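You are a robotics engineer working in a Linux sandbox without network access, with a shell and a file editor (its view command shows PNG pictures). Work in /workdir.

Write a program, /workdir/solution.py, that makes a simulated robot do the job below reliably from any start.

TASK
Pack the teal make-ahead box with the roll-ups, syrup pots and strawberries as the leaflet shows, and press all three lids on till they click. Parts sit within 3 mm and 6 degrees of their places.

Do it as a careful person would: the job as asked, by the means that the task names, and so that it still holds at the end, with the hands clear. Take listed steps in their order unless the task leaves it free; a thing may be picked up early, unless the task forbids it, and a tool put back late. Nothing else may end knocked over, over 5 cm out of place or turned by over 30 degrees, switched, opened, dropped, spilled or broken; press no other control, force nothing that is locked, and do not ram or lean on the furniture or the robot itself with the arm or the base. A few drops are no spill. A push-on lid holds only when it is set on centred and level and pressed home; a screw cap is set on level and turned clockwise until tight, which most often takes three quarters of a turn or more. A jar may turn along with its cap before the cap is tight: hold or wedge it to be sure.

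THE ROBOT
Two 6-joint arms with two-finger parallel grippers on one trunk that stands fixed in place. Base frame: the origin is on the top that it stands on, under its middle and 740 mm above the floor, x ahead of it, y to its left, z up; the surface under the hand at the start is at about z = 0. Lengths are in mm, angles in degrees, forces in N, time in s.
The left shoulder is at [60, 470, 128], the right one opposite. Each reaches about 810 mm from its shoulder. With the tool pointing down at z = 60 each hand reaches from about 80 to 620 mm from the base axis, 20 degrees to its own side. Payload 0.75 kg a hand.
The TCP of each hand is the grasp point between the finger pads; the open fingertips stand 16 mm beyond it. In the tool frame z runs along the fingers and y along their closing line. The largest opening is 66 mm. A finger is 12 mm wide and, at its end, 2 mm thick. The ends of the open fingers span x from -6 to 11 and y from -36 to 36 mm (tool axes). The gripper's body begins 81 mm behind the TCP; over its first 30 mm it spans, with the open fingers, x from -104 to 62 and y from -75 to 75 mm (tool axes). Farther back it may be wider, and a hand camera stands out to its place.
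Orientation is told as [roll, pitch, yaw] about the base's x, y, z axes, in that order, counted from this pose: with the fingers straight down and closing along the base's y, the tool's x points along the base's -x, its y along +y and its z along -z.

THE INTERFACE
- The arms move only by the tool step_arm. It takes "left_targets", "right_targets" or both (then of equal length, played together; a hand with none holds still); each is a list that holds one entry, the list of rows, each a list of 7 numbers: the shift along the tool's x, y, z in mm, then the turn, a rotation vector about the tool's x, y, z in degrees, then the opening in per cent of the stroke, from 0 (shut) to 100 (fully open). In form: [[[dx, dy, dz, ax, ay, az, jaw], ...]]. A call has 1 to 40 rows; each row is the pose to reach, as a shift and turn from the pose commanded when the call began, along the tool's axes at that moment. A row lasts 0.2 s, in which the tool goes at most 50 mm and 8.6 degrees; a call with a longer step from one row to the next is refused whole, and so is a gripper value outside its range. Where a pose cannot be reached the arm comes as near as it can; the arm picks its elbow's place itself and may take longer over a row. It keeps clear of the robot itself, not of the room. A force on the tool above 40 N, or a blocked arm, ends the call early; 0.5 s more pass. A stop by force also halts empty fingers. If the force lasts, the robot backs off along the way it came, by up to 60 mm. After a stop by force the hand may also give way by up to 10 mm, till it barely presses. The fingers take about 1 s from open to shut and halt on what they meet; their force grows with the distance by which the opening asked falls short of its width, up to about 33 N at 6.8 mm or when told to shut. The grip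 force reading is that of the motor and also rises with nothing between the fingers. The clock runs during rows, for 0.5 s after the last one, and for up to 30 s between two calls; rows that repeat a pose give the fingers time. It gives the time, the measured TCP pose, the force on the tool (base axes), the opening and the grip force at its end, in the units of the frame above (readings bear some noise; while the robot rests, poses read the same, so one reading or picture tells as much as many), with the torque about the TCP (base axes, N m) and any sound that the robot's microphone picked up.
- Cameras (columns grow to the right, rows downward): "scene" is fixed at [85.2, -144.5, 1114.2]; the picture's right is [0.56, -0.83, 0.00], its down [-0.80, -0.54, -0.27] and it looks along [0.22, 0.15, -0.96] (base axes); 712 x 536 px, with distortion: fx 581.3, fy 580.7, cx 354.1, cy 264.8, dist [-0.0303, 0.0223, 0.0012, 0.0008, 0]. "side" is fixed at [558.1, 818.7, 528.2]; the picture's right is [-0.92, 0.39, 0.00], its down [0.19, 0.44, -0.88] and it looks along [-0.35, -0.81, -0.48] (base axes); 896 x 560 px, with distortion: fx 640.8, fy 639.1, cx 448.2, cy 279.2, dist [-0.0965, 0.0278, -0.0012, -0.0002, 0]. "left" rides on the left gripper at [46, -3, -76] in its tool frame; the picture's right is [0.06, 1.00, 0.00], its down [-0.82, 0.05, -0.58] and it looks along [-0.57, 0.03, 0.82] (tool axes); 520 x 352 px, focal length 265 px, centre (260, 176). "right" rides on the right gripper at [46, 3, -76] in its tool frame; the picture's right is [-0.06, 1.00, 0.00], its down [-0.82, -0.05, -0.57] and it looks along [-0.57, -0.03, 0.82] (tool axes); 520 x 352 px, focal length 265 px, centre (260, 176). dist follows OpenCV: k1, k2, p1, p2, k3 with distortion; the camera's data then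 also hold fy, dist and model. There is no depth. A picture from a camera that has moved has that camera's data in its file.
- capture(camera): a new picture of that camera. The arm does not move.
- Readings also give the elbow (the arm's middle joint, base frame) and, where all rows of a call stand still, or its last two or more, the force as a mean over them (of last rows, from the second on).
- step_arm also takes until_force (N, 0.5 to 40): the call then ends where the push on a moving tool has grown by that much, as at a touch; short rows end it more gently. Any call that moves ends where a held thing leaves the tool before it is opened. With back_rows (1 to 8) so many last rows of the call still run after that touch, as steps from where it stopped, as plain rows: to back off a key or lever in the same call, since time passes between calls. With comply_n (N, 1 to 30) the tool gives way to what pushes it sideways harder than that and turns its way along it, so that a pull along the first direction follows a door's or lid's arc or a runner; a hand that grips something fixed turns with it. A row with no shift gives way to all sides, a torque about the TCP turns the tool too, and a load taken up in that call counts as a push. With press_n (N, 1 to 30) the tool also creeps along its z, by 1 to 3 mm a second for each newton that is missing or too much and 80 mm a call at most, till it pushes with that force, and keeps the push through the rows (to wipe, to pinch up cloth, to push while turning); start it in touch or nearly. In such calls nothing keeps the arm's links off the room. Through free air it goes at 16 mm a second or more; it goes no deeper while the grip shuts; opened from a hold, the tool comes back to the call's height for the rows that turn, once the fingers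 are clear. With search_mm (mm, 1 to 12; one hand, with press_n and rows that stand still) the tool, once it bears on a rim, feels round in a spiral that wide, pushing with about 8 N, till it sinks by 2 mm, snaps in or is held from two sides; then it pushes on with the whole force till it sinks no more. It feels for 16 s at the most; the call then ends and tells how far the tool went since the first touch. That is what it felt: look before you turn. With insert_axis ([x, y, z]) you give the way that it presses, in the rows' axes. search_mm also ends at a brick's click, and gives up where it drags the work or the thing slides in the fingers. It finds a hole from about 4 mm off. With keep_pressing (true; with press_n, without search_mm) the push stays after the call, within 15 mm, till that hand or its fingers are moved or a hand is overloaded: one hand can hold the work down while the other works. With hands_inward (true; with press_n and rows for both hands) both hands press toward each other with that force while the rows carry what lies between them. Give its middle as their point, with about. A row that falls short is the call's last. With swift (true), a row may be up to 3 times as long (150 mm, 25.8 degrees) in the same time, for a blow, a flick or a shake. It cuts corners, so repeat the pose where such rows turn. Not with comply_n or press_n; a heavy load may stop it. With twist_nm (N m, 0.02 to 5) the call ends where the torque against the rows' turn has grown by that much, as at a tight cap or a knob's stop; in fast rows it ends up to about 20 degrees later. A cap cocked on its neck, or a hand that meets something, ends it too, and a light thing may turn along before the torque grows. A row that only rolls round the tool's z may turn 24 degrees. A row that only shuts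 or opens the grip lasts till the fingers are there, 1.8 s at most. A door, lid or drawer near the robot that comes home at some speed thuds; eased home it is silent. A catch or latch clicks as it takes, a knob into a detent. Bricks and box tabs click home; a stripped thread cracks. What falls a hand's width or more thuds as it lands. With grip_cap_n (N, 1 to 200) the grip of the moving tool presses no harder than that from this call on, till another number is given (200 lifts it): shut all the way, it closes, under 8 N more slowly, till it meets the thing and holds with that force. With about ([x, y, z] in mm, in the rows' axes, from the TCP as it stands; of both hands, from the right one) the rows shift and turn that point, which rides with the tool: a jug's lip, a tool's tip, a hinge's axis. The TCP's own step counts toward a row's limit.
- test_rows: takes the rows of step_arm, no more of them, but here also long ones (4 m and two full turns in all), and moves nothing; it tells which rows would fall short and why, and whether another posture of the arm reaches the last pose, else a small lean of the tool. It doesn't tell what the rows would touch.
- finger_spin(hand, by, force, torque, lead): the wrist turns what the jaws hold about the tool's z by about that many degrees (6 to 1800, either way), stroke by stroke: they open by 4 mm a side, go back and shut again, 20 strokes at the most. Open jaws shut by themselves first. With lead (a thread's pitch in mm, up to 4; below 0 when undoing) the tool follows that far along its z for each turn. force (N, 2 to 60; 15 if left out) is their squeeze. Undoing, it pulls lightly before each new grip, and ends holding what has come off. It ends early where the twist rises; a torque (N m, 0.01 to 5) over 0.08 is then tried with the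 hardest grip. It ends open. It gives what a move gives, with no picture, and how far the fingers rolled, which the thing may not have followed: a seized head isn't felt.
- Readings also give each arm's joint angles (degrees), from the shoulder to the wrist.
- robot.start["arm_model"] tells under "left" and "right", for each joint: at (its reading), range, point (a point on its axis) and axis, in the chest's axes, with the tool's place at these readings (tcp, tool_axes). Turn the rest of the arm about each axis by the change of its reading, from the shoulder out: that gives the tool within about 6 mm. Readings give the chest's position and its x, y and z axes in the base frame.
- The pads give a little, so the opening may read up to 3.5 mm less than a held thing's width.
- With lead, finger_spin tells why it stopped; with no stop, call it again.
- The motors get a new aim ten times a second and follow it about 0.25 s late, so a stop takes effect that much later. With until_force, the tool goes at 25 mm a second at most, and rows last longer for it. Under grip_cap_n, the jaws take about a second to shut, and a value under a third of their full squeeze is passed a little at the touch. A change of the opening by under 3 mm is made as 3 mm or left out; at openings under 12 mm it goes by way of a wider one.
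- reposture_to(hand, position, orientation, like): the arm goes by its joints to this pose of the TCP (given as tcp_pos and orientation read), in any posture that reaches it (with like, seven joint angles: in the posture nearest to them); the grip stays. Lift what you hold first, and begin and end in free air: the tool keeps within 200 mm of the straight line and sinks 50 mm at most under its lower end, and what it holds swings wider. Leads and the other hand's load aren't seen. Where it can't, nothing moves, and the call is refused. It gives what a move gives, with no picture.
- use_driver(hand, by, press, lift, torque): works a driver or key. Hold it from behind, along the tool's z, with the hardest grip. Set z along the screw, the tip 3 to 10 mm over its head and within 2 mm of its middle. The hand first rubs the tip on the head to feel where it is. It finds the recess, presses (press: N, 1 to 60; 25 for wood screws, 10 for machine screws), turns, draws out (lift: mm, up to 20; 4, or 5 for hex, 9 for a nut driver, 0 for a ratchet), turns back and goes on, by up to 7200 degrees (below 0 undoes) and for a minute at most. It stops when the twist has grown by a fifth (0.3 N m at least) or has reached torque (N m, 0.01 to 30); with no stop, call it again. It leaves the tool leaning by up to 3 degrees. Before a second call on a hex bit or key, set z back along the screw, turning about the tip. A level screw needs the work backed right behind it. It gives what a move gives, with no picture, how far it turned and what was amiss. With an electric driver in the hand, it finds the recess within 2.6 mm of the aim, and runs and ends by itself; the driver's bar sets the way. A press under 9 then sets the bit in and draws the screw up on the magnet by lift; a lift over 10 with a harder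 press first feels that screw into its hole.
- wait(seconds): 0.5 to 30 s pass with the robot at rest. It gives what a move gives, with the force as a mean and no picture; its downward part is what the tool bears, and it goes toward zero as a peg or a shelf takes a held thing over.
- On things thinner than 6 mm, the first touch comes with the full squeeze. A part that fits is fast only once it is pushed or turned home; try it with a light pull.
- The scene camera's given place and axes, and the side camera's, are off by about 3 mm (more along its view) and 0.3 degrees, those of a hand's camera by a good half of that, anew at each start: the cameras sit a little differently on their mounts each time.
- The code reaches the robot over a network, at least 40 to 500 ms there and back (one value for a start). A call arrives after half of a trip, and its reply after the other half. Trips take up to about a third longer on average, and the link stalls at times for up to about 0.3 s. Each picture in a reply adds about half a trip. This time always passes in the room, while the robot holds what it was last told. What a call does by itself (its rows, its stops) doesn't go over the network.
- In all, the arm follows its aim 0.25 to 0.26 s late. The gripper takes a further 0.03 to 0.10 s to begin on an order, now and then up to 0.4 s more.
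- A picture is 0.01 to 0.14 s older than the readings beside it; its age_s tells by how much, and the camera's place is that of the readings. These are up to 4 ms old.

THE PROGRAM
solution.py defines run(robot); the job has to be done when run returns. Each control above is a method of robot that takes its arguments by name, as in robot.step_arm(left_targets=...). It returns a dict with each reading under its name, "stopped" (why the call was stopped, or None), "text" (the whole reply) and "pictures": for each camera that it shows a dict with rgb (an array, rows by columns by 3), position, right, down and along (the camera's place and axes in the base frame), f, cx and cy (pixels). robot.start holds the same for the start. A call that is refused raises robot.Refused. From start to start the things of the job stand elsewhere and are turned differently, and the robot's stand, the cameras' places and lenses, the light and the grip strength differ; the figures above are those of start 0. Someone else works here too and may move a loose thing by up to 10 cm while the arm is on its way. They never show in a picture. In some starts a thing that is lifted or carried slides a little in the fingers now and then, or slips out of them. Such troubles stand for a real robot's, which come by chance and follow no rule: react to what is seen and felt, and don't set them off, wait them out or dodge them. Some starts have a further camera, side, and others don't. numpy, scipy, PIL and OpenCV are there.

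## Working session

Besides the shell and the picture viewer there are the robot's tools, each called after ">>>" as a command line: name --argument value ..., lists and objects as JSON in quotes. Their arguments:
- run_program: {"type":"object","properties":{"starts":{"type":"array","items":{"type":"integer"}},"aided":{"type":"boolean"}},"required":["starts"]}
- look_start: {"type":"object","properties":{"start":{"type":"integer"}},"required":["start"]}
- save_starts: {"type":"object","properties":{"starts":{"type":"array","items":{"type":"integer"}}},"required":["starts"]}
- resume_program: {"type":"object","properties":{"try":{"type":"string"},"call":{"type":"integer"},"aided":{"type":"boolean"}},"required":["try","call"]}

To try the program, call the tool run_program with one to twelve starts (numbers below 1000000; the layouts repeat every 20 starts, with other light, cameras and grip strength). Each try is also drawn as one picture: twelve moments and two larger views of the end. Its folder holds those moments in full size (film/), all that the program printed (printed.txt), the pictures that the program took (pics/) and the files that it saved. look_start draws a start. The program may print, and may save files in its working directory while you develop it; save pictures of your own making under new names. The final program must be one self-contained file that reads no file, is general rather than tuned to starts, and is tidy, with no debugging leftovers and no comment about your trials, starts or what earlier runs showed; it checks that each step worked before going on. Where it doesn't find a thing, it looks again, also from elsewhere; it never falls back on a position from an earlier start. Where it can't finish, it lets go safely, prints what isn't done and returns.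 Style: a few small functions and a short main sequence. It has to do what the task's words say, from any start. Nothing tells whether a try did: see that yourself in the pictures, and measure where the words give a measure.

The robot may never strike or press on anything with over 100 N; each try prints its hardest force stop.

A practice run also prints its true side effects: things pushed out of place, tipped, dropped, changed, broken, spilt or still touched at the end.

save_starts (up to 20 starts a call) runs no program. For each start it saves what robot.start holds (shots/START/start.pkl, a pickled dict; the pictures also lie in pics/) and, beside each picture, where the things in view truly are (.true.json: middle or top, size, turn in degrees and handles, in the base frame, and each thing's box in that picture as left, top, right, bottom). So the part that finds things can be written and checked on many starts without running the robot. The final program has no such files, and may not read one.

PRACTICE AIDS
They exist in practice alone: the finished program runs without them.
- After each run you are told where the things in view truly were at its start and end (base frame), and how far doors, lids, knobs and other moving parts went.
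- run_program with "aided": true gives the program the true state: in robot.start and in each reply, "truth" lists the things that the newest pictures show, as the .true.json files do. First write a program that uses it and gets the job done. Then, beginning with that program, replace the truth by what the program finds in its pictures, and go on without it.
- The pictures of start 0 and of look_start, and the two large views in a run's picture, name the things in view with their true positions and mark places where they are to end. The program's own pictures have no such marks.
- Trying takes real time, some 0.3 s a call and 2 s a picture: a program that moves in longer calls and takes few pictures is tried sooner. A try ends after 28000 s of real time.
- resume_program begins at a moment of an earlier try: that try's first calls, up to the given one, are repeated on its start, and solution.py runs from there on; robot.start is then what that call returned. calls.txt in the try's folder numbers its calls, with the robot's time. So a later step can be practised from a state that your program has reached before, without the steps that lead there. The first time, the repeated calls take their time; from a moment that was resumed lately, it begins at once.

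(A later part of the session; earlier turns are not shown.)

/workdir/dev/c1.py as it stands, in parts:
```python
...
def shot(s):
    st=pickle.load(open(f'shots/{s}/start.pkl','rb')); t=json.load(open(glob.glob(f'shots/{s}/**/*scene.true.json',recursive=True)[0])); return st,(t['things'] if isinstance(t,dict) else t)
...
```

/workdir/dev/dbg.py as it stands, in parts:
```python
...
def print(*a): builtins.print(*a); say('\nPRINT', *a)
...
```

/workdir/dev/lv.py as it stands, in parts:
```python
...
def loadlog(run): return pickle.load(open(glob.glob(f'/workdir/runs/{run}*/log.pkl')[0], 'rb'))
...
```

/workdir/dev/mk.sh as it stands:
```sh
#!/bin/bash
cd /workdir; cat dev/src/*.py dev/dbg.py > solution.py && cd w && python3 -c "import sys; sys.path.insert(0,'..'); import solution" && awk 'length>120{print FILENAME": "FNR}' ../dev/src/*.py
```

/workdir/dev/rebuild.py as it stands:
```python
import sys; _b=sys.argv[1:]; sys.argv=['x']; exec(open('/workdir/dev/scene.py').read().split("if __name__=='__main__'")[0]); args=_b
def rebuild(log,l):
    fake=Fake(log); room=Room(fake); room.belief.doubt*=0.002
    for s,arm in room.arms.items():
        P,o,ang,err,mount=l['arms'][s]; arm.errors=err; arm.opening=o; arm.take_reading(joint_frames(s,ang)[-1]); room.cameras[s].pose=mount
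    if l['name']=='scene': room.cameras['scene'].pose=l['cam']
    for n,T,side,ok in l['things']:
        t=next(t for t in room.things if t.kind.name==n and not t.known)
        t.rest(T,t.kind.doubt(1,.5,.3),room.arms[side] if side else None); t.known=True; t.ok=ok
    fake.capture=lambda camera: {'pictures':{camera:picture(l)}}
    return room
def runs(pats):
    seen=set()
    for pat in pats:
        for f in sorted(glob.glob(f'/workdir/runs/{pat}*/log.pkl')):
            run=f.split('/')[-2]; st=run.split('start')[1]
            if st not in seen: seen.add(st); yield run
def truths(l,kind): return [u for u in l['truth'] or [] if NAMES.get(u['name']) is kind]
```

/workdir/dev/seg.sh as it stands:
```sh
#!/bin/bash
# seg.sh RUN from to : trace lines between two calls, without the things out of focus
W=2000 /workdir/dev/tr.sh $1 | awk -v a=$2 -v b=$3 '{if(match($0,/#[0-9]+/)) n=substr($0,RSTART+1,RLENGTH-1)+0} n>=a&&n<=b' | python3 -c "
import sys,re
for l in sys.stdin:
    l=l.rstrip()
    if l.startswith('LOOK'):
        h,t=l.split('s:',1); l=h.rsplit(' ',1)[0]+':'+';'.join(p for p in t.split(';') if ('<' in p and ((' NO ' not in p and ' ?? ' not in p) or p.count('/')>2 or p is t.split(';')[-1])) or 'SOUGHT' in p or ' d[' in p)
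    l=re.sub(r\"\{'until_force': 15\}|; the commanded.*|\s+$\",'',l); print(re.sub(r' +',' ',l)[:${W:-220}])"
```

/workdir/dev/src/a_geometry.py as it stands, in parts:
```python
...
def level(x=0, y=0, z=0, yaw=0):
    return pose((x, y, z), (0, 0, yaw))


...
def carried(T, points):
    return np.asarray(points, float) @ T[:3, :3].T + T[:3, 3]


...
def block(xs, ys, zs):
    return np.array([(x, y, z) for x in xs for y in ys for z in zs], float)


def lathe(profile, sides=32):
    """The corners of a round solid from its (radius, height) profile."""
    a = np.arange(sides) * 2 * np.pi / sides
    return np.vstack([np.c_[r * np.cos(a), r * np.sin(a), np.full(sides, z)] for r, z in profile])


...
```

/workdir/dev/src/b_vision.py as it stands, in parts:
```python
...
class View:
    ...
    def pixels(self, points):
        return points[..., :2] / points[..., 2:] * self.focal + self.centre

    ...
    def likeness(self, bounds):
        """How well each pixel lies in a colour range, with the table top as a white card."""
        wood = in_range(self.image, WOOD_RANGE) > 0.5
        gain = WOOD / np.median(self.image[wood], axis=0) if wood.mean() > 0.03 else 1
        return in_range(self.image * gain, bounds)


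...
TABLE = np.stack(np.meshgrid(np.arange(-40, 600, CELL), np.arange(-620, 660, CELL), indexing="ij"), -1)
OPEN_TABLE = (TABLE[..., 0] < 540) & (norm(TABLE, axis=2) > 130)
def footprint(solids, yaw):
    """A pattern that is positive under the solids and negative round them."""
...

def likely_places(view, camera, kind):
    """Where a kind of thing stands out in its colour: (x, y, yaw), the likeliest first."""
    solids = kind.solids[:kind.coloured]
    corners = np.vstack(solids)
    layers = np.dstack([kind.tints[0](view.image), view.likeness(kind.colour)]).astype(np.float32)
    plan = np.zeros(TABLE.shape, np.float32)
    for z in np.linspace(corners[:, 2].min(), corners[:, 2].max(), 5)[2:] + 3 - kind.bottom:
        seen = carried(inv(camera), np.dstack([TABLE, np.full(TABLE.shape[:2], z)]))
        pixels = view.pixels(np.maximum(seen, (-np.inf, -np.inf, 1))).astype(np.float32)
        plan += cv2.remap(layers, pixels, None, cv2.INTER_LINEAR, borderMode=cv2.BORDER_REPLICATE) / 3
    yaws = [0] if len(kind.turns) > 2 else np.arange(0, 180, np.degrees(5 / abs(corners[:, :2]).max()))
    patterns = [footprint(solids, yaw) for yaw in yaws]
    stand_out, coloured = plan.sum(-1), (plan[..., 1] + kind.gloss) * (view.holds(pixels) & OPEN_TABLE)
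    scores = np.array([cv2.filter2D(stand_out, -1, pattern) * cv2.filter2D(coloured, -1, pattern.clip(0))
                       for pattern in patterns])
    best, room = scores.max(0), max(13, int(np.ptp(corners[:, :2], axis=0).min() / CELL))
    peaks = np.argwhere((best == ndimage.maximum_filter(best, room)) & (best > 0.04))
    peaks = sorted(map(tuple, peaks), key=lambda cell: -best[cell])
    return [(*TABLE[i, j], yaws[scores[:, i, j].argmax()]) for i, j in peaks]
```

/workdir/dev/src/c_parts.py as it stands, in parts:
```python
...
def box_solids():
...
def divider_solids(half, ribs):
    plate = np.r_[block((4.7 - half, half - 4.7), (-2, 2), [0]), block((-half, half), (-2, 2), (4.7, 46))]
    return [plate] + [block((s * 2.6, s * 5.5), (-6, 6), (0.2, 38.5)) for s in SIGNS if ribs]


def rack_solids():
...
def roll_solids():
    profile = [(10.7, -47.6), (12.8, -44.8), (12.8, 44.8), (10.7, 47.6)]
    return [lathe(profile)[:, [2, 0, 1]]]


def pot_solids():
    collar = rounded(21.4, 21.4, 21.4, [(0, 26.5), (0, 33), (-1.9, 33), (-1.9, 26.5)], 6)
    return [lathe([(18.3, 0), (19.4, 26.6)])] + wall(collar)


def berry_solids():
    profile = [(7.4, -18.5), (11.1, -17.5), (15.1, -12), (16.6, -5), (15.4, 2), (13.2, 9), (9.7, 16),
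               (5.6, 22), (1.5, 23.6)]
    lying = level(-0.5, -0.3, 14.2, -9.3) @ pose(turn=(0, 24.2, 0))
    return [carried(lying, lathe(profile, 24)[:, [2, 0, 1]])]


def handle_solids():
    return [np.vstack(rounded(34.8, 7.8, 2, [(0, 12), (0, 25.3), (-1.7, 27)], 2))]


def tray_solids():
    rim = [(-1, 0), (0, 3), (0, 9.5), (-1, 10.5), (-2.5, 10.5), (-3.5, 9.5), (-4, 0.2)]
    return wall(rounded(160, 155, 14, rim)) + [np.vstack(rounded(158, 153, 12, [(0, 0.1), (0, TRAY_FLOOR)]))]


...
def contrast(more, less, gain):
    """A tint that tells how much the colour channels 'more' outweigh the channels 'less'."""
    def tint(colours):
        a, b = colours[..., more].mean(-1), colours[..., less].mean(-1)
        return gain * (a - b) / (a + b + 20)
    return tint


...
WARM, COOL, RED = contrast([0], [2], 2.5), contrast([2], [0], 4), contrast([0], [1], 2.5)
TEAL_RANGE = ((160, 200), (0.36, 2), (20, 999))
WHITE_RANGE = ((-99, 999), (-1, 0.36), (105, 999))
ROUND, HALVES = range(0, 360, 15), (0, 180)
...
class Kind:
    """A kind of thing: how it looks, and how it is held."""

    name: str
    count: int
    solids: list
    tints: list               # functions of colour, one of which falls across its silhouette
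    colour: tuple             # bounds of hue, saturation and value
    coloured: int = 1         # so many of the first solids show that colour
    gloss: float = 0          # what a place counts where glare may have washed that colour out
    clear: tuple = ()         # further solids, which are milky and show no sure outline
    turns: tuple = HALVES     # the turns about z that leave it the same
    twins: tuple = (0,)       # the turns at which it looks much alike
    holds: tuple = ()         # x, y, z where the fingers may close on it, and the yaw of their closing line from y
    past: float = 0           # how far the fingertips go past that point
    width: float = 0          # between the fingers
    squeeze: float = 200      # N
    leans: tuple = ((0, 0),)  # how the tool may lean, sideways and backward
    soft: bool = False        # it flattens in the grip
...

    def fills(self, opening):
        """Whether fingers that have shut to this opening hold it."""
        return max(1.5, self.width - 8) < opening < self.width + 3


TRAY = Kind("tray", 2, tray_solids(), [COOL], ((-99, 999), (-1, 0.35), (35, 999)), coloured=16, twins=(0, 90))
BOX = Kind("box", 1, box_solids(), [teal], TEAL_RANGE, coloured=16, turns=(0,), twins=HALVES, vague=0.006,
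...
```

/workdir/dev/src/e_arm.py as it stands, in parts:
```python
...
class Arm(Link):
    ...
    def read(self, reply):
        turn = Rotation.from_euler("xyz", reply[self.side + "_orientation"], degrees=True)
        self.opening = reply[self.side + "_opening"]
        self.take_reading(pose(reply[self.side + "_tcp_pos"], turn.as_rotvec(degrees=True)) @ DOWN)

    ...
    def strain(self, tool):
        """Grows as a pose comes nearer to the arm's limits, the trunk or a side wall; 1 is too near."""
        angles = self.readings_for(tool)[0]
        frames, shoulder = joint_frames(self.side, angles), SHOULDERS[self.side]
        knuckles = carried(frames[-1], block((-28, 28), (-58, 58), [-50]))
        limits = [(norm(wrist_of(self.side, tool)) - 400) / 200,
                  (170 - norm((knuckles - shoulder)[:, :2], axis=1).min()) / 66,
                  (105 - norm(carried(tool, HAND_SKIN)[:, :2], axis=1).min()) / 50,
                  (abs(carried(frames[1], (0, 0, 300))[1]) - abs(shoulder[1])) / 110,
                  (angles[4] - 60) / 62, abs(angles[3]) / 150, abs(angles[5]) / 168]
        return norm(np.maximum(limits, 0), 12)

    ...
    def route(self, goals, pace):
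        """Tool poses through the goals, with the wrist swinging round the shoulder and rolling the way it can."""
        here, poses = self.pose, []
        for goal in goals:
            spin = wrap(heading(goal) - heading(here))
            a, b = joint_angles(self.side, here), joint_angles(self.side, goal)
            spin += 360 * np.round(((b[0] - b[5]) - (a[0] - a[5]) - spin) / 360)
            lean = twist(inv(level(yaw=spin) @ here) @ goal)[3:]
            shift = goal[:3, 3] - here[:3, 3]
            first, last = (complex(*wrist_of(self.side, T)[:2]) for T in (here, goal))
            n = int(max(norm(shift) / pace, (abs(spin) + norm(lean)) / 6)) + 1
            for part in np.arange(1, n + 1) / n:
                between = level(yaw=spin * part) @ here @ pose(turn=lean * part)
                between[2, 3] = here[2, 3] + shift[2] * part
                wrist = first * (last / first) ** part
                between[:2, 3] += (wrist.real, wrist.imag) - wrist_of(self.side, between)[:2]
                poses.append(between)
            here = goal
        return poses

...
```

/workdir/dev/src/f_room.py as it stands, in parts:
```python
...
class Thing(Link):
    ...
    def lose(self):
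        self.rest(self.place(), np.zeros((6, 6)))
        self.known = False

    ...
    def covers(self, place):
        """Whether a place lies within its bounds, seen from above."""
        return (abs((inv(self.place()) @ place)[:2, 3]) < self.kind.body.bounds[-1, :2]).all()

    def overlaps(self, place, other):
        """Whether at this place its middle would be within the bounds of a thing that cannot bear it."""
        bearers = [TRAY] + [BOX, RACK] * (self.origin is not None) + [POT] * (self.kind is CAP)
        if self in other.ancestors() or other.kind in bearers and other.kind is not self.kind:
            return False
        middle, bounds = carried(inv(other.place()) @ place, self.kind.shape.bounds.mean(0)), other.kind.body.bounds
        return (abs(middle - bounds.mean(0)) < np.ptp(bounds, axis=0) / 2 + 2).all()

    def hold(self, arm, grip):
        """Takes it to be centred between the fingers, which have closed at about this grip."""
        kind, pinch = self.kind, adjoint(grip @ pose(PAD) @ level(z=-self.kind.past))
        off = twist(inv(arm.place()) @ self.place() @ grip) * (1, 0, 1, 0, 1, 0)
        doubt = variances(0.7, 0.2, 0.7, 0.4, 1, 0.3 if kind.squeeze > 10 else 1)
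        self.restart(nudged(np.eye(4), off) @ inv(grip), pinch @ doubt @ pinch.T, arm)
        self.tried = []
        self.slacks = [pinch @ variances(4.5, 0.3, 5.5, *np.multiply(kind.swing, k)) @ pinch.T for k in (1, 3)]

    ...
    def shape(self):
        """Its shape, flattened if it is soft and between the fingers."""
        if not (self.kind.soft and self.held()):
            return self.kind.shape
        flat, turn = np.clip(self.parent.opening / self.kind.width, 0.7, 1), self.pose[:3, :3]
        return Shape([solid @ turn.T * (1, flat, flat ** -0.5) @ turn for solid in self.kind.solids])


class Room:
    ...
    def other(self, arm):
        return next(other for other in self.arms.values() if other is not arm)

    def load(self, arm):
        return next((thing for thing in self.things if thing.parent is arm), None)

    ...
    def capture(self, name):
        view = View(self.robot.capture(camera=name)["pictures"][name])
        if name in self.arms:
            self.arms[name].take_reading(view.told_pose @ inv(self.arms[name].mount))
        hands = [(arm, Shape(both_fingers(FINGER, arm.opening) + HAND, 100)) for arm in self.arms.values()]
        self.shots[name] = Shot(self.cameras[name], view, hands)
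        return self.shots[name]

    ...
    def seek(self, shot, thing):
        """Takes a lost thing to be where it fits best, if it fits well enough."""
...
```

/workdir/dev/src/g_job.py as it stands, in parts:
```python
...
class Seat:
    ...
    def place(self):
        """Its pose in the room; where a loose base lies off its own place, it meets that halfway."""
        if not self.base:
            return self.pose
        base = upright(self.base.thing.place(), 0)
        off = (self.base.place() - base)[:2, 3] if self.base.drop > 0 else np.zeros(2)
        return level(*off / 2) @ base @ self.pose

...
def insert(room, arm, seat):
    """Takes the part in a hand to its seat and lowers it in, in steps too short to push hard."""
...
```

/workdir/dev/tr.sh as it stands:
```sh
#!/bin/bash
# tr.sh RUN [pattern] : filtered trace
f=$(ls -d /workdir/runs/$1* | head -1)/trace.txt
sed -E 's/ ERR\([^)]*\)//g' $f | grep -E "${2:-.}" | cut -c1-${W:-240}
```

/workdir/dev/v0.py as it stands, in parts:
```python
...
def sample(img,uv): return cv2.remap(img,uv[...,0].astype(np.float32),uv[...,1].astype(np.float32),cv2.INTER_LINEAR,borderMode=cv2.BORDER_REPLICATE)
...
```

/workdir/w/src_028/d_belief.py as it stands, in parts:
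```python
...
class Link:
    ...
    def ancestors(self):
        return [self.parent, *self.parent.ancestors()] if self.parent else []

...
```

```bash
cd /workdir; W=3000 dev/tr.sh 030_start66 'SOUGHT|PRINT|fill syrup' | sed -E 's/(LOOK [0-9]+ #[0-9]+ [a-z]+).*(SOUGHT syrup[^;]*;?.*)/\1 \2/' | cut -c1-200 | head -60; W=200 dev/seg.sh 030_start58 25 48
```

```text
LOOK 1 #5 scene SOUGHT syrup pot MISSING
LOOK 14 #36 right SOUGHT syrup pot (270.6 -431.9 4.3 | -0.0 tilt 0.0)
LOOK 15 #39 right SOUGHT syrup pot (278.8 -448.8 4.3 | 0.0 tilt 0.0)
-- fill syrup pot
PRINT Setback: the syrup pot is not where it was
LOOK 131 #336 right SOUGHT syrup pot (271.1 -432.2 4.3 | 0.0 tilt 0.0)
LOOK 132 #339 right SOUGHT syrup pot (279.3 -447.8 4.3 | 0.0 tilt 0.0)
PRINT Setback: the syrup pot is not where it was
LOOK 134 #343 right SOUGHT syrup pot (271.1 -432.4 4.3 | 0.0 tilt 0.0)
LOOK 135 #346 right SOUGHT syrup pot (279.2 -447.6 4.3 | 0.0 tilt 0.0)
PRINT Setback: the syrup pot is not where it was
LOOK 137 #350 right SOUGHT syrup pot (270.8 -432.1 4.3 | 0.0 tilt 0.0)
LOOK 138 #353 right SOUGHT syrup pot (279.2 -448.0 4.3 | 0.0 tilt 0.0)
PRINT Setback: the syrup pot is not where it was
LOOK 140 #357 right SOUGHT syrup pot (271.1 -432.2 4.3 | 0.0 tilt 0.0)
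LOOK 141 #360 right SOUGHT syrup pot (278.8 -447.8 4.3 | 0.0 tilt 0.0)
PRINT Setback: the fingers have missed the syrup pot
PRINT Setback: the syrup pot is not where it was
LOOK 146 #375 right SOUGHT syrup pot (270.2 -432.9 4.3 | 0.0 tilt 0.0)
LOOK 147 #378 right SOUGHT syrup pot (279.2 -448.0 4.3 | 0.0 tilt 0.0)
PRINT Setback: the syrup pot is not where it was
LOOK 149 #382 right SOUGHT syrup pot (271.2 -432.5 4.3 | 0.0 tilt 0.0)
LOOK 150 #385 right SOUGHT syrup pot (279.3 -447.6 4.3 | 0.0 tilt 0.0)
PRINT Setback: the fingers have missed the syrup pot
PRINT Setback: the syrup pot is not where it was
LOOK 155 #400 right SOUGHT syrup pot (270.4 -432.6 4.3 | 0.0 tilt 0.0)
LOOK 156 #403 right SOUGHT syrup pot (278.5 -448.2 4.3 | 0.0 tilt 0.0)
PRINT Setback: the fingers have missed the syrup pot
PRINT Stopped: the syrup pot could not be put in place
PRINT Not done: syrup pot, syrup pot, pot lid, pot lid, strawberry, strawberry, box lid
 #25 t=64 r (269.0 -286.0 208.3 | -137.7 tilt 7.1) o66.0 F[0.9, 1.9, 0.0] g0.1 miss [ 1.7 -1.1 0.5]
LOOK 11 #26 right: box d[-1.3 0.2 -0. 0.1 0.1 -0.2]; box lid d[ 2.2 6.8 -0. -0. 0. -0.6]; pot lid d[-8.2 1.1 0.1 0. -0. 0. ]; long divider d[-2.6 7.6 -0. 0.1 0. -0.1]; short divider d[ 0.3 7.4 0. 0. -
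 #27 t=67 r (250.3 -489.6 251.9 | -129.8 tilt 0.2) o66.0 F[0.1, 0.2, -1.5] g0.0 miss [0.3 0.4 1.9]
 #28 t=70 r (296.1 -429.3 211.1 | -75.5 tilt 6.8) o66.0 F[-2.6, 0.5, -0.8] g0.0 miss [ 1.1 -1.2 -1. ]
LOOK 12 #29 right: pot lid <1.00/0.99/3 1.00/0.99/2> d[-9.3 1.1 0. 0. 0. 0. ]
 #30 t=72 l (250.9 490.3 251.3 | 130.1 tilt 0.3) o66.0 F[-0.3, 0.3, 0.9] g0.2 miss [0.9 0.3 1.3]
 #31 t=75 r (249.7 -490.0 249.3 | -129.8 tilt 0.2) o66.0 F[-0.1, -0.4, -0.3] g0.1 miss [-0.3 0. -0.7]
 #33 t=80 l (182.4 571.0 208.0 | -141.8 tilt 7.1) o66.0 F[0.5, 0.6, 0.9] g0.0 miss [-0.8 0.3 0.3]
LOOK 13 #34 left: SOUGHT syrup pot MISSING
 #35 t=84 l (-135.3 505.1 206.2 | -146.6 tilt 6.9) o66.0 F[1.1, 0.1, -1.3] g0.0 ['left hand out of reach, approached as far as the arm can: row 12 (row 12: joint 1 at its end (1 is at the shoulder); s
 #36 t=84 l (-135.5 505.0 206.3 | -146.7 tilt 6.9) o66.0 F[1.3, 0.1, -1.2] g0.0 ['left hand out of reach, approached as far as the arm can: row 1 (row 1: joint 1 at its end (1 is at the shoulder); sho
LOOK 14 #37 left: SOUGHT syrup pot MISSING
 #38 t=86 l (-135.7 503.5 206.5 | -147.1 tilt 6.7) o66.0 F[0.9, -0.3, -1.2] g0.1 ['left hand out of reach, approached as far as the arm can: row 1 (row 1: joint 1 at its end (1 is at the shoulder); sh
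 #39 t=87 l (-135.8 503.3 206.5 | -147.7 tilt 6.7) o66.0 F[-0.5, 0.4, -1.4] g0.1 ['left hand out of reach, approached as far as the arm can: row 1 (row 1: joint 1 at its end (1 is at the shoulder); sh
LOOK 15 #40 left: SOUGHT syrup pot MISSING
 #41 t=92 r (221.7 -96.2 220.4 | -112.8 tilt 7.3) o66.0 F[-1.4, -1.6, -1.2] g0.1 miss [-0.1 1.2 2.6]
LOOK 16 #42 right: roll-up d[ 0.5 0.7 1.2 0. -0. 0.3]; roll-up d[ 0.7 1. 1.5 -0. 0. 0.2]; short divider d[ 1.3 0.3 -0. -0. -0. 0.3]; SOUGHT syrup pot MISSING
 #43 t=95 r (344.3 -88.5 215.7 | -126.3 tilt 6.9) o66.0 F[-1.7, -3.2, -1.5] g0.1 miss [ 3.2 -2. -2.1]
LOOK 17 #44 right: SOUGHT syrup pot MISSING
 #45 t=99 r (167.5 -200.8 218.2 | -151.9 tilt 6.8) o66.0 F[0.3, 2.1, 0.7] g0.0 miss [-1.5 0.9 0.4]
LOOK 18 #46 right: SOUGHT syrup pot MISSING
 #47 t=101 l (-135.3 503.3 207.0 | -147.9 tilt 6.6) o66.0 F[0.9, -0.4, -1.7] g0.1 ['left hand out of reach, approached as far as the arm can: row 1 (row 1: joint 1 at its end (1 is at the shoulder); s
 #48 t=102 l (-135.1 502.0 206.9 | -148.2 tilt 6.4) o66.0 F[0.0, -0.3, -1.4] g0.1 ['left hand out of reach, approached as far as the arm can: row 1 (row 1: joint 1 at its end (1 is at the shoulder); s
```

```bash
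cd /workdir; cat dev/pots.py; cat dev/why.py; python3 - <<'E'
import pickle
s=pickle.load(open('/workdir/shots/1/start.pkl','rb')); m=s['arm_model']['left']; print({k:(v if k!='joints' else None) for k,v in m.items()} if isinstance(m,dict) else m); print([j['range'] for j in m['joints']] if isinstance(m,dict) and 'joints' in m else '')
E
W=3000 dev/tr.sh 030_start58 'SOUGHT' | sed -E 's/(LOOK [0-9]+ #[0-9]+ [a-z]+).*(SOUGHT syrup[^;]*;?.*)/\1 \2/' | cut -c1-200;  W=3000 dev/tr.sh 030_start61 'LOOK 1 '
```

```text
"""pots.py build PREFIX.. | test exec.. : search for a pot"""
exec(open('/workdir/dev/rebuild.py').read())
import random, collections
if args[0]=='build':
    random.seed(0); cases=[]
    for run in runs(args[1:]):
        log=loadlog(run); small=[log[0],next(l for l in log if l['kind']=='capture' and l['camera']=='scene')]; good=[]
        for l in log:
            if l['kind']!='look' or not l['truth'] or any(t[2] for t in l['things']): continue
            B=[t[1] for t in l['things'] if t[0]=='box']
            for u in truths(l,POT):
                if B and (abs(carried(inv(B[0]),u['centre'])[:2])<(115,93)).all(): continue
                if l['name']=='scene':
                    if l['n']==1: cases.append((run,small,l,u))
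                    continue
                c=carried(inv(l['cam']),u['centre']); px=c[:2]/c[2]*265+(260,176)
                if c[2]>0 and 200<norm(c)<420 and (abs(px[0]-260)<70 and 30<px[1]<300 or 30<px[1]<95 and 30<px[0]<490): good.append((run,small,l,u))
        edge=[g for g in good if g[3]['centre'][1]%50 not in (10,35)]
        cases+=random.sample(good,min(1,len(good)))+random.sample(edge,min(3,len(edge)))
    pickle.dump(cases,open('/workdir/w/pots.pkl','wb')); print(len(cases))
else:
    cases=pickle.load(open('/workdir/w/pots.pkl','rb')); rooms=[]
    for run,small,l,u in cases:
        room=rebuild(small,l); shot=room.capture(l['name']); mine=[t for t in room.things if t.kind is POT]
        near=[t for t in mine if t.known and norm(t.place()[:2,3]-u['centre'][:2])<25]; t=near[0] if near else next((t for t in mine if not t.known),None)
        if t: t.lose(); rooms.append((run,l,u,room,shot,t))
    for variant in args[1:]:
        exec(variant); R=collections.defaultdict(list)
        for i,(run,l,u,room,shot,t) in enumerate(rooms):
            cam=shot.camera.place(); P=[room.standing(POT,*p) for p in likely_places(shot.view,cam,POT)]; P=[p for p in P if room.vacant(t,p)]
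            d=[norm(p[:2,3]-u['centre'][:2]) for p in P]; k=next((k for k,x in enumerate(d) if x<16),99)
            def sc(g):
                t.rest(g,POT.doubt(5,.4,.2)); f=room.fit(shot,t); return max(f.share,f.score) if f else 0
            s=sc(P[k] if k<99 else room.standing(POT,*u['centre'][:2],0))
            false=max([sc(p) for p in P[:50] if min(norm(p[:2,3]-v['centre'][:2]) for v in truths(l,POT))>30],default=0) if 'FALSE' in variant else 0
            R[l['name']=='scene'].append((k,s,false,i))
        print(variant,[(rooms[i][0],k) for k,s,f,i in R[True] if k>=12])
        for key in R:
            A=np.array(R[key]); print('  ','scene' if key else 'hand ',len(A),'rank<1,3,12: %.2f %.2f %.2f'%tuple((A[:,0]<x).mean() for x in (1,3,50)),'score pct 2,10,25,50',np.percentile(A[:,1],[2,10,25,50]),'false 90,98,100',np.percentile(A[:,2],[90,98,100]),flush=True)
"""why.py RUN kind looks: candidates and fits for a kind in logged looks"""
exec(open('/workdir/dev/rebuild.py').read())
log=loadlog(args[0]); L={l['n']:l for l in log if l['kind']=='look'}; kind=KIND[args[1]]; ims=[]
for n in map(int,args[2].split(',')):
    l=L[n]; room=rebuild(log,l); shot=room.capture(l['name']); cam=shot.camera.place()
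    for t in room.things:
        if t.kind is kind: t.lose(); thing=t
    P=likely_places(shot.view,cam,kind)
    for u in truths(l,kind):
        d=[norm(np.array(p[:2])-u['centre'][:2]) for p in P]; k=int(np.argmin(d)) if d else -1
        s=f"look {n} true {u['centre']} rank {k}/{len(P)} d {d[k] if d else 0:.0f}"
        for name,g in (('cand',room.standing(kind,*P[k])),('true',room.standing(kind,*u['centre'][:2],u['yaw']))):
            thing.rest(g,kind.doubt(5,.4,.2)); f=room.fit(shot,thing)
            s+=f" | {name} "+('-' if f is None else '%.2f/%.2f len %.0f at %s'%(f.share,f.score,f.length,(cam@f.pose)[:3,3].round(0)))
            if f and name=='cand':
                v=shot.view; o=Outline(v,kind.shape,f.pose); c=v.pixels(carried(f.pose,kind.shape.bounds.mean(0))); r=max(25,abs(o.pixels-c).max()*1.4); z=150/r
                M=np.array([[z,0,150-z*c[0]],[0,z,150-z*c[1]]]); im=cv2.warpAffine(np.clip(v.image,0,255).astype(np.uint8)[:,:,::-1],M,(300,300),flags=cv2.INTER_CUBIC); ims.append(im.copy())
                off,st=o.evidence(v,kind.tints,7); tot=(st*np.exp(-.5*(off/np.hypot(.6,o.play)[:,None])**2)).sum(1); cc=np.minimum(tot/np.where(o.outer,.6,.45),1)
                for p,q in zip(o.pixels,cc): cv2.circle(im,tuple(np.round((M@[*p,1])*4).astype(int)),6,(0,int(255*q),int(255*(1-q))),-1,shift=2)
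                ims.append(im)
        print(s)
tile(ims,4)
{'at': [38.48, -1.42, 0.0, 82.38, -0.03, 99.7, 38.23], 'range': [[-175.0, 175.0], [-104.0, 70.0], [0.0, 0.0], [2.0, 178.0], [-175.0, 175.0], [-105.0, 126.0], [-175.0, 175.0]], 'point': [[60.0, 470.0, -48.0], [60.0, 470.0, 0.0], [60.0, 470.0, 0.0], [100.8, 437.6, 301.4], [255.4, 314.7, 332.8], [332.7, 253.2, 348.5], [331.8, 254.0, 243.8]], 'axis': [[0.0, 0.0, -1.0], [0.6222, 0.7829, 0.0], [0.0, 0.0, 0.0], [0.6222, 0.7829, 0.0], [-0.7731, 0.6145, -0.157], [0.6221, 0.7829, 0.0005], [0.0088, -0.0077, 0.9999]], 'slides': [False, False, False, False, False, False, False], 'tcp': [331.1, 254.8, 148.8], 'tool_axes': [[-1.0, 0.0034, 0.008], [0.0035, 1.0, 0.0077], [-0.008, 0.0077, -0.9999]]}

LOOK 1 #5 scene SOUGHT syrup pot MISSING
LOOK 13 #34 left SOUGHT syrup pot MISSING
LOOK 14 #37 left SOUGHT syrup pot MISSING
LOOK 15 #40 left SOUGHT syrup pot MISSING
LOOK 16 #42 right SOUGHT syrup pot MISSING
LOOK 17 #44 right SOUGHT syrup pot MISSING
LOOK 18 #46 right SOUGHT syrup pot MISSING
LOOK 19 #49 left SOUGHT syrup pot MISSING
LOOK 20 #51 right SOUGHT syrup pot MISSING
LOOK 21 #53 right SOUGHT syrup pot MISSING
LOOK 22 #56 left SOUGHT syrup pot MISSING
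LOOK 23 #58 right SOUGHT syrup pot MISSING
LOOK 24 #61 left SOUGHT syrup pot MISSING
LOOK 25 #63 right SOUGHT syrup pot (242.4 -320.1 4.3 | 0.0 tilt 0.0)
LOOK 26 #65 right SOUGHT syrup pot MISSING
LOOK 27 #68 left SOUGHT syrup pot MISSING
LOOK 28 #70 right SOUGHT syrup pot MISSING
LOOK 29 #73 left SOUGHT syrup pot MISSING
LOOK 30 #75 right SOUGHT syrup pot (244.5 -256.9 4.3 | 0.0 tilt 0.0)
LOOK 31 #78 right SOUGHT syrup pot (336.8 413.5 4.3 | -0.0 tilt 0.0)
LOOK 1 #5 scene 22.4s: SOUGHT tray (359.7 297.0 0.0 | 90.1 tilt 0.0); SOUGHT tray (360.2 -316.7 0.0 | 90.1 tilt 0.0); SOUGHT box (356.6 -18.9 0.0 | -93.2 tilt 0.0); SOUGHT box lid (413.3 -314.2 4.3 | 90.5 tilt 0.0); SOUGHT rack (406.1 382.4 4.3 | 90.2 tilt 0.0); SOUGHT roll-up (479.8 229.2 20.1 | 90.3 tilt 0.0); SOUGHT roll-up (423.2 229.7 20.1 | 90.3 tilt 0.0); SOUGHT roll-up (310.3 228.6 20.1 | 90.3 tilt 0.0); SOUGHT roll-up (366.4 229.0 20.1 | 90.3 tilt 0.0); SOUGHT pot lid (259.1 -446.6 4.3 | -0.0 tilt 0.0); SOUGHT pot lid (241.6 -345.7 4.3 | 0.0 tilt 0.0); SOUGHT strawberry (249.7 261.1 5.8 | -83.9 tilt 0.0); SOUGHT strawberry (250.8 185.5 5.8 | -89.6 tilt 0.0); SOUGHT long divider (128.6 -267.0 0.0 | 50.2 tilt 0.0); SOUGHT short divider (240.5 -224.3 4.3 | 90.3 tilt 0.0); SOUGHT syrup pot (255.4 337.9 4.3 | -0.0 tilt 0.0); SOUGHT syrup pot (249.9 -341.9 4.3 | 0.0 tilt 0.0)
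```

```bash
cd /workdir; python3 dev/lv.py 030_start58 1,6,13 3 1; cp w/s.png w/a.png; python3 dev/lv.py 030_start66 1,14,15 3 1; python3 -c "
import cv2,numpy as np
a=cv2.imread('/workdir/w/a.png');b=cv2.imread('/workdir/w/s.png');print(a.shape,b.shape)
cv2.imwrite('/workdir/w/s.png',np.vstack([a,b]))"
```

```text
(536, 2136, 3) (536, 2136, 3)
```

View /workdir/w/s.png

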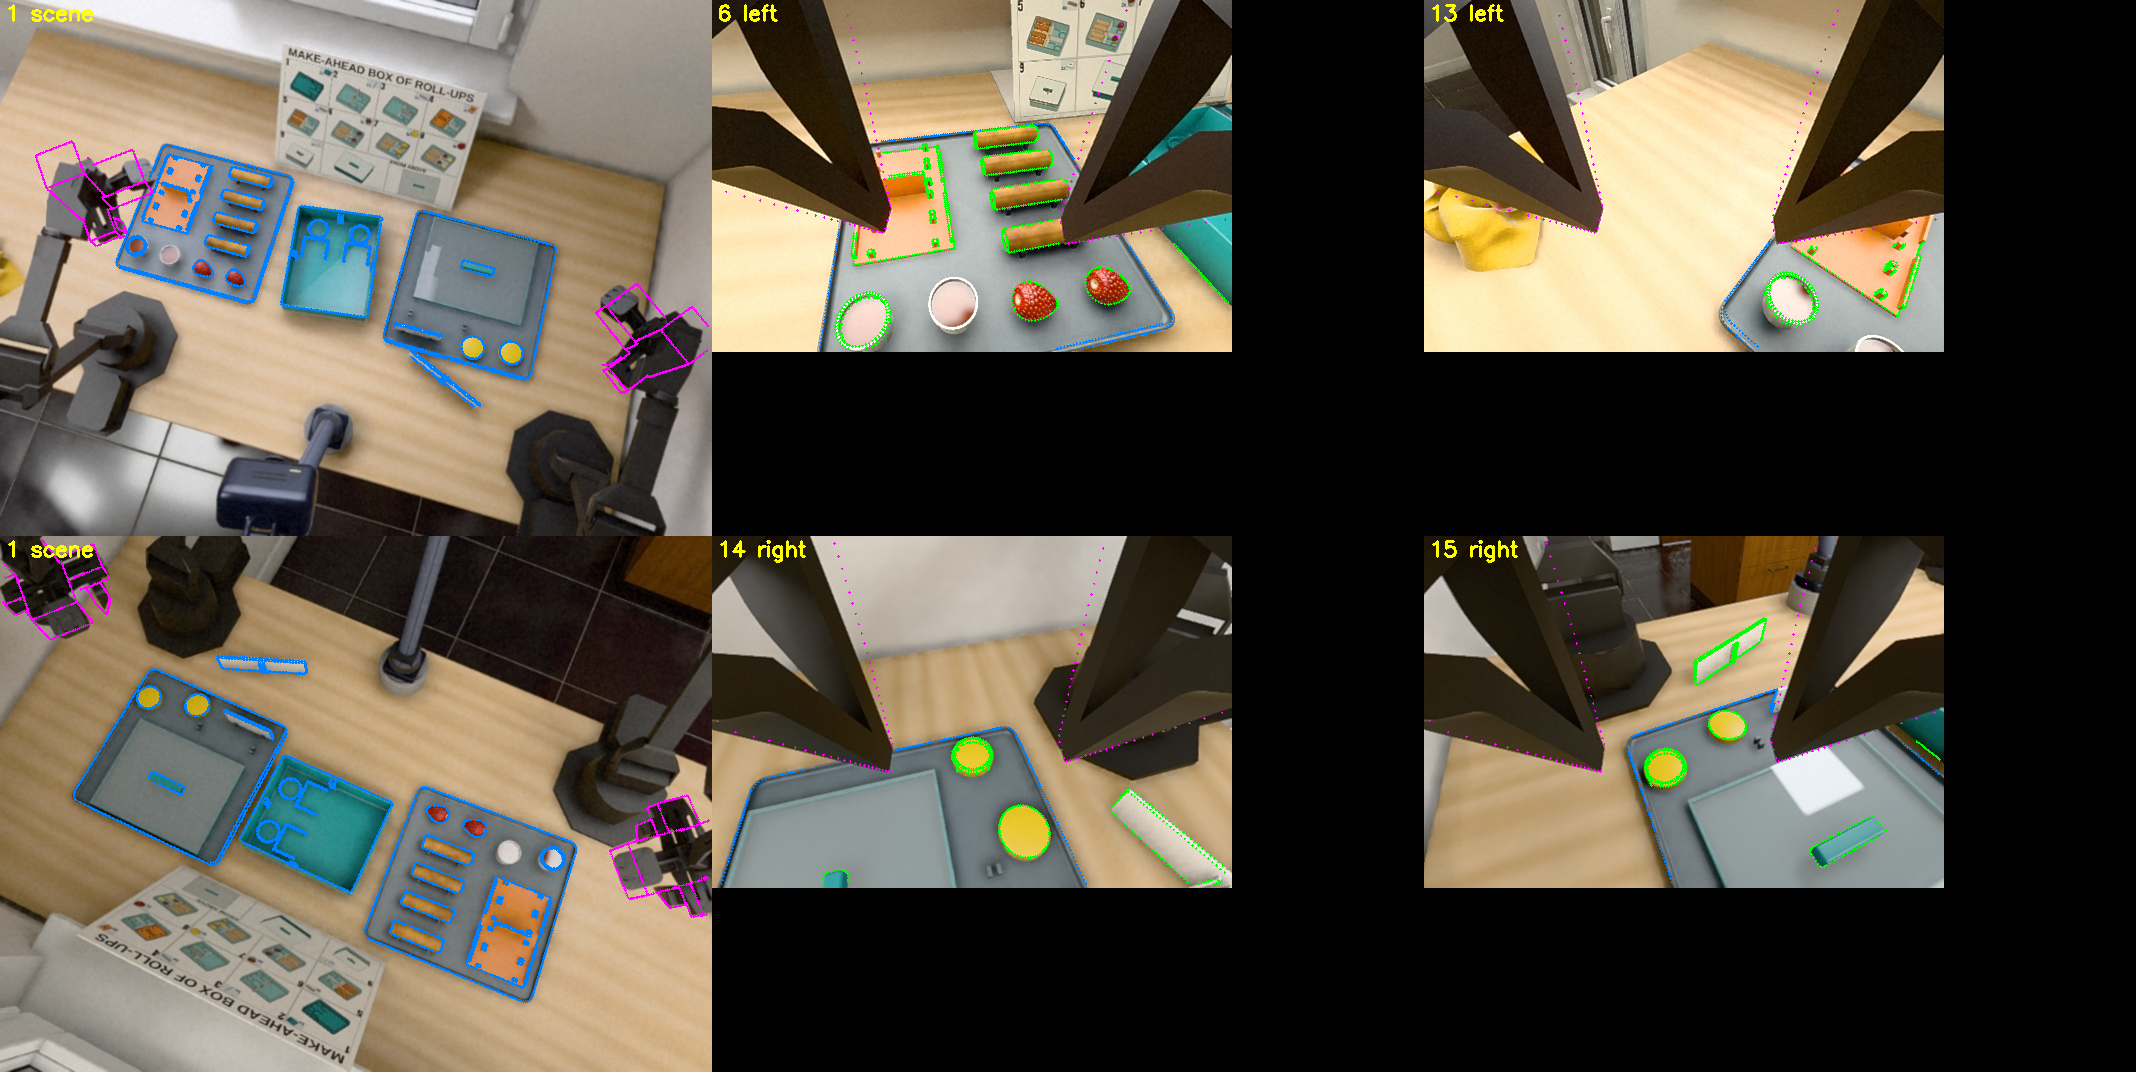

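```bash
cd /workdir; cp -r dev/src w/src_030; python3 - <<'E'
import sys; sys.path.insert(0,'/workdir/dev'); from ed import *
sub('e_',"(angles[4] - 60) / 62, abs(angles[3]) / 150","(abs(angles[0]) - 60) / 60, (angles[4] - 60) / 62, abs(angles[3]) / 150")
sub('e_',"wrist = first * (last / first) ** part","wrist = first ** (1 - part) * last ** part")
cut('b_','def likely_places(','    best, room =','''def likely_places(view, camera, kind):
    """Where a kind of thing stands out in its colours: (x, y, yaw), the likeliest first."""
    solids = kind.solids[:kind.coloured]
    corners = np.vstack(solids)
    heights = np.linspace(corners[:, 2].min(), corners[:, 2].max(), 5)[2:] + 3 - kind.bottom
    seen = [carried(inv(camera), np.dstack([TABLE, np.full(TABLE.shape[:2], z)])) for z in heights]
    maps = view.pixels(np.maximum(seen, (-np.inf, -np.inf, 1))).astype(np.float32)
    yaws = [0] if len(kind.turns) > 2 else np.arange(0, 180, np.degrees(5 / abs(corners[:, :2]).max()))
    patterns, scores = [footprint(solids, yaw) for yaw in yaws], 0
    for tint, colour in zip(kind.tints, kind.colours):
        layers = np.dstack([tint(view.image), view.likeness(colour)]).astype(np.float32)
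        plan = np.mean([cv2.remap(layers, m, None, cv2.INTER_LINEAR, borderMode=cv2.BORDER_REPLICATE) for m in maps], 0)
        stand_out, coloured = plan.sum(-1), plan[..., 1] * (view.holds(maps[-1]) & OPEN_TABLE)
        scores += np.array([cv2.filter2D(stand_out, -1, pattern).clip(0) * cv2.filter2D(coloured, -1, pattern.clip(0))
                            for pattern in patterns])
''')
sub('c_',"    colour: tuple             # bounds of hue, saturation and value\n","    colours: list             # for each tint, bounds of hue, saturation and value\n")
sub('c_',"    coloured: int = 1         # so many of the first solids show that colour\n    gloss: float = 0          # what a place counts where glare may have washed that colour out\n","    coloured: int = 1         # so many of the first solids show those colours\n")
cut('c_','TRAY = Kind(','KINDS =','''TRAY = Kind("tray", 2, tray_solids(), [COOL], [((-99, 999), (-1, 0.35), (35, 999))], coloured=16, twins=(0, 90))
BOX = Kind("box", 1, box_solids(), [teal], [TEAL_RANGE], coloured=16, turns=(0,), twins=HALVES, vague=0.006,
           holds=[(-113.3, 0, 42, 90), (-14, 91.5, 42), (-14, -91.5, 42)], past=12, width=3, swing=(3, 3, 1))
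LID = Kind("box lid", 1, handle_solids(), [teal], [TEAL_RANGE],
           clear=[block((-118.5, 118.5), (-96.5, 96.5), (0, 12))],
           holds=[(0, 0, 21)], past=4, width=15.6, leans=[(0, lean) for lean in (0, -14, 14)])
RACK = Kind("rack", 1, rack_solids(), [WARM], [((17, 31), (0.5, 2), (90, 999))],
            holds=[(0, 0, 30)], past=10, width=3.6)
LONG = Kind("long divider", 1, divider_solids(88.5, True), [white], [WHITE_RANGE],
            holds=[(0, 0, 32)], past=6, width=12, leans=[(0, lean) for lean in (0, -20, 20)])
SHORT = Kind("short divider", 1, divider_solids(50, False), [white], [WHITE_RANGE],
             holds=[(0, 0, 37)], past=10, width=4, leans=[(0, lean) for lean in (0, -20, 20)])
ROLL = Kind("roll-up", 4, roll_solids(), [golden], [((27, 40), (0.56, 2), (40, 999))], axes=(0,),
            holds=[(-12, 0, 0)], past=5, width=25.6, squeeze=4, soft=True, vague=0.015,
            leans=[(lean, 0) for lean in (0, -11, 11, -17, 17)])
CAP = Kind("pot lid", 2, [lathe([(24.1, 0), (24.1, 10.5)])], [yellow], [((39, 62), (0.52, 2), (60, 999))],
           turns=ROUND, axes=(2,), holds=[(0, 0, 6)], past=3.5, width=48, squeeze=8,
           leans=[(0, lean) for lean in (0, 12, 24)])
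BERRY = Kind("strawberry", 2, berry_solids(), [RED], [((-15, 12), (0.5, 2), (30, 999))],
             turns=(0,), twins=range(0, 360, 30), axes=(0,),
             holds=[(0, 0, 11, 90)], past=4.5, width=43, squeeze=5, swing=(1, 0, 1), vague=0.025,
             leans=[(0, lean) for lean in (0, -10, 10)])
POT = Kind("syrup pot", 2, pot_solids(), [contrast([0], [1], 5), bright],
           [((10, 29), (0.45, 2), (40, 999)), WHITE_RANGE],     # glare may turn the syrup white
           turns=ROUND, axes=(2,), holds=[(0, 0, 29.5)], past=7, width=42, squeeze=8)
''')
cut('f_','    def overlaps(','    def hold(','''    def overlaps(self, place, other):
        """Whether at this place it would take up the same room as a thing that cannot bear it."""
        bearers = [TRAY] + [BOX, RACK] * (self.origin is not None) + [POT] * (self.kind is CAP)
        if self in other.ancestors() or other.kind in bearers and other.kind is not self.kind:
            return False
        T = inv(other.place()) @ place
        return other.kind.encloses(self.kind, T) or self.kind.encloses(other.kind, inv(T))

''')
sub('c_','''    def fills(self''','''    def encloses(self, other, T):
        """Whether the middle of another kind of thing at T lies within its bounds."""
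        middle, bounds = carried(T, other.shape.bounds.mean(0)), self.body.bounds
        return (abs(middle - bounds.mean(0)) < np.ptp(bounds, axis=0) / 2 + 2).all()

    def fills(self''')
E
dev/mk.sh
cat > dev/pots2.py <<'E'
"""pots2.py build PREFIX.. | test KIND part: recall and false finds in searching views"""
exec(open('/workdir/dev/rebuild.py').read())
import random
if args[0]=='build':
    random.seed(1); cases=[]
    for pat in args[1:]:
      for f in sorted(glob.glob(f'/workdir/runs/{pat}*/log.pkl')):
        run=f.split('/')[-2]; log=loadlog(run); small=[log[0],next(l for l in log if l['kind']=='capture' and l['camera']=='scene')]
        L=[l for l in log if l['kind']=='look' and l['truth'] and not any(t[2] for t in l['things'])]
        far=[l for l in L if l['name']!='scene' and l['cam'][2,3]>255 and l['cam'][2,2]<-0.75]
        cases+=[(run,small,l) for l in [L[0]]+random.sample(far,min(4,len(far)))]
    pickle.dump(cases,open('/workdir/w/pots2.pkl','wb')); print(len(cases))
else:
    cases=pickle.load(open('/workdir/w/pots2.pkl','rb')); kind=KIND[args[1]]; n={True:[0,0,0],False:[0,0,0]}
    for x in args[3:]: exec(x)
    for run,small,l in cases[int(args[2])::2]:
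        room=rebuild(small,l); shot=room.capture(l['name']); mine=[t for t in room.things if t.kind is kind]; scene=l['name']=='scene'
        for t in mine: t.lose()
        tr=truths(l,kind); B=room.box; found=[]
        extra=Thing(room.belief,kind); room.things.append(extra)
        for t in mine+[extra]:
            if not room.seek(shot,t): break
            found.append(t.place())
        for u in tr:
            c=carried(inv(l['cam']),u['centre']); px=shot.view.pixels(c)
            if B.covers(level(*u['centre'])): continue
            if c[2]>0 and (scene or norm(c)<450 and (abs(px[0]-260)<70 and 30<px[1]<320 or 255<px[1]<320 and 30<px[0]<490)):
                n[scene][0]+=1; ok=any(norm(P[:2,3]-u['centre'][:2])<18 for P in found); n[scene][1]+=ok
                if not ok: print('miss',run,l['n'],u['centre'],px.round(),flush=True)
        for P in found:
            if not any(norm(P[:2,3]-u['centre'][:2])<25 for u in tr): n[scene][2]+=1; print('FALSE',run,l['n'],P[:3,3].round(),flush=True)
    print('scene (there, found, false)',n[True],'hand',n[False])
E
export OMP_NUM_THREADS=1 OPENBLAS_NUM_THREADS=1; python3 dev/pots2.py build 027 028 029 030; time (python3 dev/pots2.py test 'syrup pot' 0 & python3 dev/pots2.py test 'syrup pot' 1; wait)
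```

```text
45
miss 027_start18 1 [260.0, 435.0, 21.0] [178. 284.]
miss 028_start43 1 [260.0, 335.0, 21.0] [205. 271.]
FALSE 028_start53 9 [332. 313.   4.]
miss 029_start43 1 [260.0, 335.0, 21.0] [205. 271.]
miss 029_start56 1 [260.0, 435.0, 21.0] [395. 150.]
miss 030_start43 1 [260.0, 335.0, 21.0] [205. 271.]
miss 030_start58 1 [260.0, 435.0, 21.0] [170. 259.]
miss 030_start61 1 [260.0, 335.0, 21.0] [481. 220.]
miss 030_start66 1 [240.0, 406.0, 21.0] [549. 323.]
scene (there, found, false) [36, 30, 0] hand [0, 0, 1]
miss 030_start63 1 [239.0, 432.0, 21.0] [161. 254.]
miss 030_start63 1 [260.0, 335.0, 21.0] [205. 258.]
scene (there, found, false) [40, 36, 0] hand [0, 0, 0]
real	1m8.296s
user	2m6.448s
sys	0m3.421s
```

```bash
cd /workdir; sed -i "s/<-0.75/<-0.6/" dev/pots2.py; python3 dev/pots2.py build 027 028 029 030; for r in 027_start18 030_start43 029_start56 030_start58 030_start61 030_start66 030_start63; do python3 dev/why.py $r 'syrup pot' 1; cp w/s.png w/y_$r.png; done; python3 -c "
import cv2,glob,numpy as np
ims=[cv2.resize(cv2.imread(f),None,fx=.6,fy=.6) for f in sorted(glob.glob('/workdir/w/y_0*.png'))]; ims=[cv2.copyMakeBorder(i,0,180-i.shape[0],0,720-i.shape[1],0) for i in ims]; ims+=[ims[0]*0]*(len(ims)%2)
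cv2.imwrite('/workdir/w/s.png',np.vstack([np.hstack(ims[k:k+2]) for k in range(0,len(ims),2)]))"; rm w/y_0*.png
```

```text
188
look 1 true [260.0, 510.0, 21.0] rank 4/106 d 12 | cand 0.70/0.70 len 97 at [258. 520.   4.] | true 0.69/0.59 len 97 at [258. 512.   4.]
look 1 true [260.0, 435.0, 21.0] rank 3/106 d 10 | cand 0.49/0.54 len 94 at [260. 443.   4.] | true 0.66/0.59 len 94 at [259. 437.   4.]
look 1 true [239.0, 432.0, 21.0] rank 20/138 d 13 | cand 0.69/0.70 len 95 at [242. 431.   4.] | true 0.72/0.71 len 98 at [241. 431.   4.]
look 1 true [260.0, 335.0, 21.0] rank 31/138 d 6 | cand 0.65/0.70 len 97 at [264. 337.   4.] | true 0.59/0.64 len 97 at [261. 335.   4.]
look 1 true [281.0, 517.0, 21.0] rank 1/130 d 8 | cand 0.65/0.68 len 78 at [283. 522.   4.] | true 0.75/0.70 len 78 at [284. 517.   4.]
look 1 true [260.0, 435.0, 21.0] rank 22/130 d 18 | cand 0.03/0.11 len 79 at [243. 440.   4.] | true 0.85/0.79 len 76 at [262. 437.   4.]
look 1 true [260.0, 510.0, 21.0] rank 16/139 d 9 | cand 0.74/0.75 len 96 at [267. 514.   4.] | true 0.68/0.67 len 96 at [265. 510.   4.]
look 1 true [260.0, 435.0, 21.0] rank 32/139 d 8 | cand 0.78/0.78 len 98 at [268. 436.   4.] | true 0.74/0.72 len 98 at [266. 434.   4.]
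look 1 true [240.0, 425.0, 21.0] rank 0/110 d 4 | cand 0.70/0.59 len 98 at [237. 425.   4.] | true 0.72/0.60 len 97 at [237. 425.   4.]
look 1 true [260.0, 335.0, 21.0] rank 2/110 d 29 | cand 0.10/0.09 len 96 at [249. 362.   4.] | true 0.91/0.82 len 96 at [256. 338.   5.]
look 1 true [240.0, 406.0, 21.0] rank 1/104 d 14 | cand 0.34/0.27 len 113 at [233. 417.   4.] | true 0.98/0.79 len 115 at [239. 407.   4.]
look 1 true [264.0, 330.0, 21.0] rank 0/104 d 4 | cand 1.00/0.78 len 116 at [263. 330.   4.] | true 1.00/0.78 len 114 at [263. 330.   4.]
look 1 true [239.0, 432.0, 21.0] rank 9/122 d 16 | cand 0.51/0.54 len 93 at [241. 439.   4.] | true 0.60/0.55 len 95 at [239. 437.   5.]
look 1 true [260.0, 335.0, 21.0] rank 46/122 d 41 | cand 0.12/0.15 len 94 at [226. 363.   4.] | true 0.57/0.58 len 96 at [260. 341.   5.]
```

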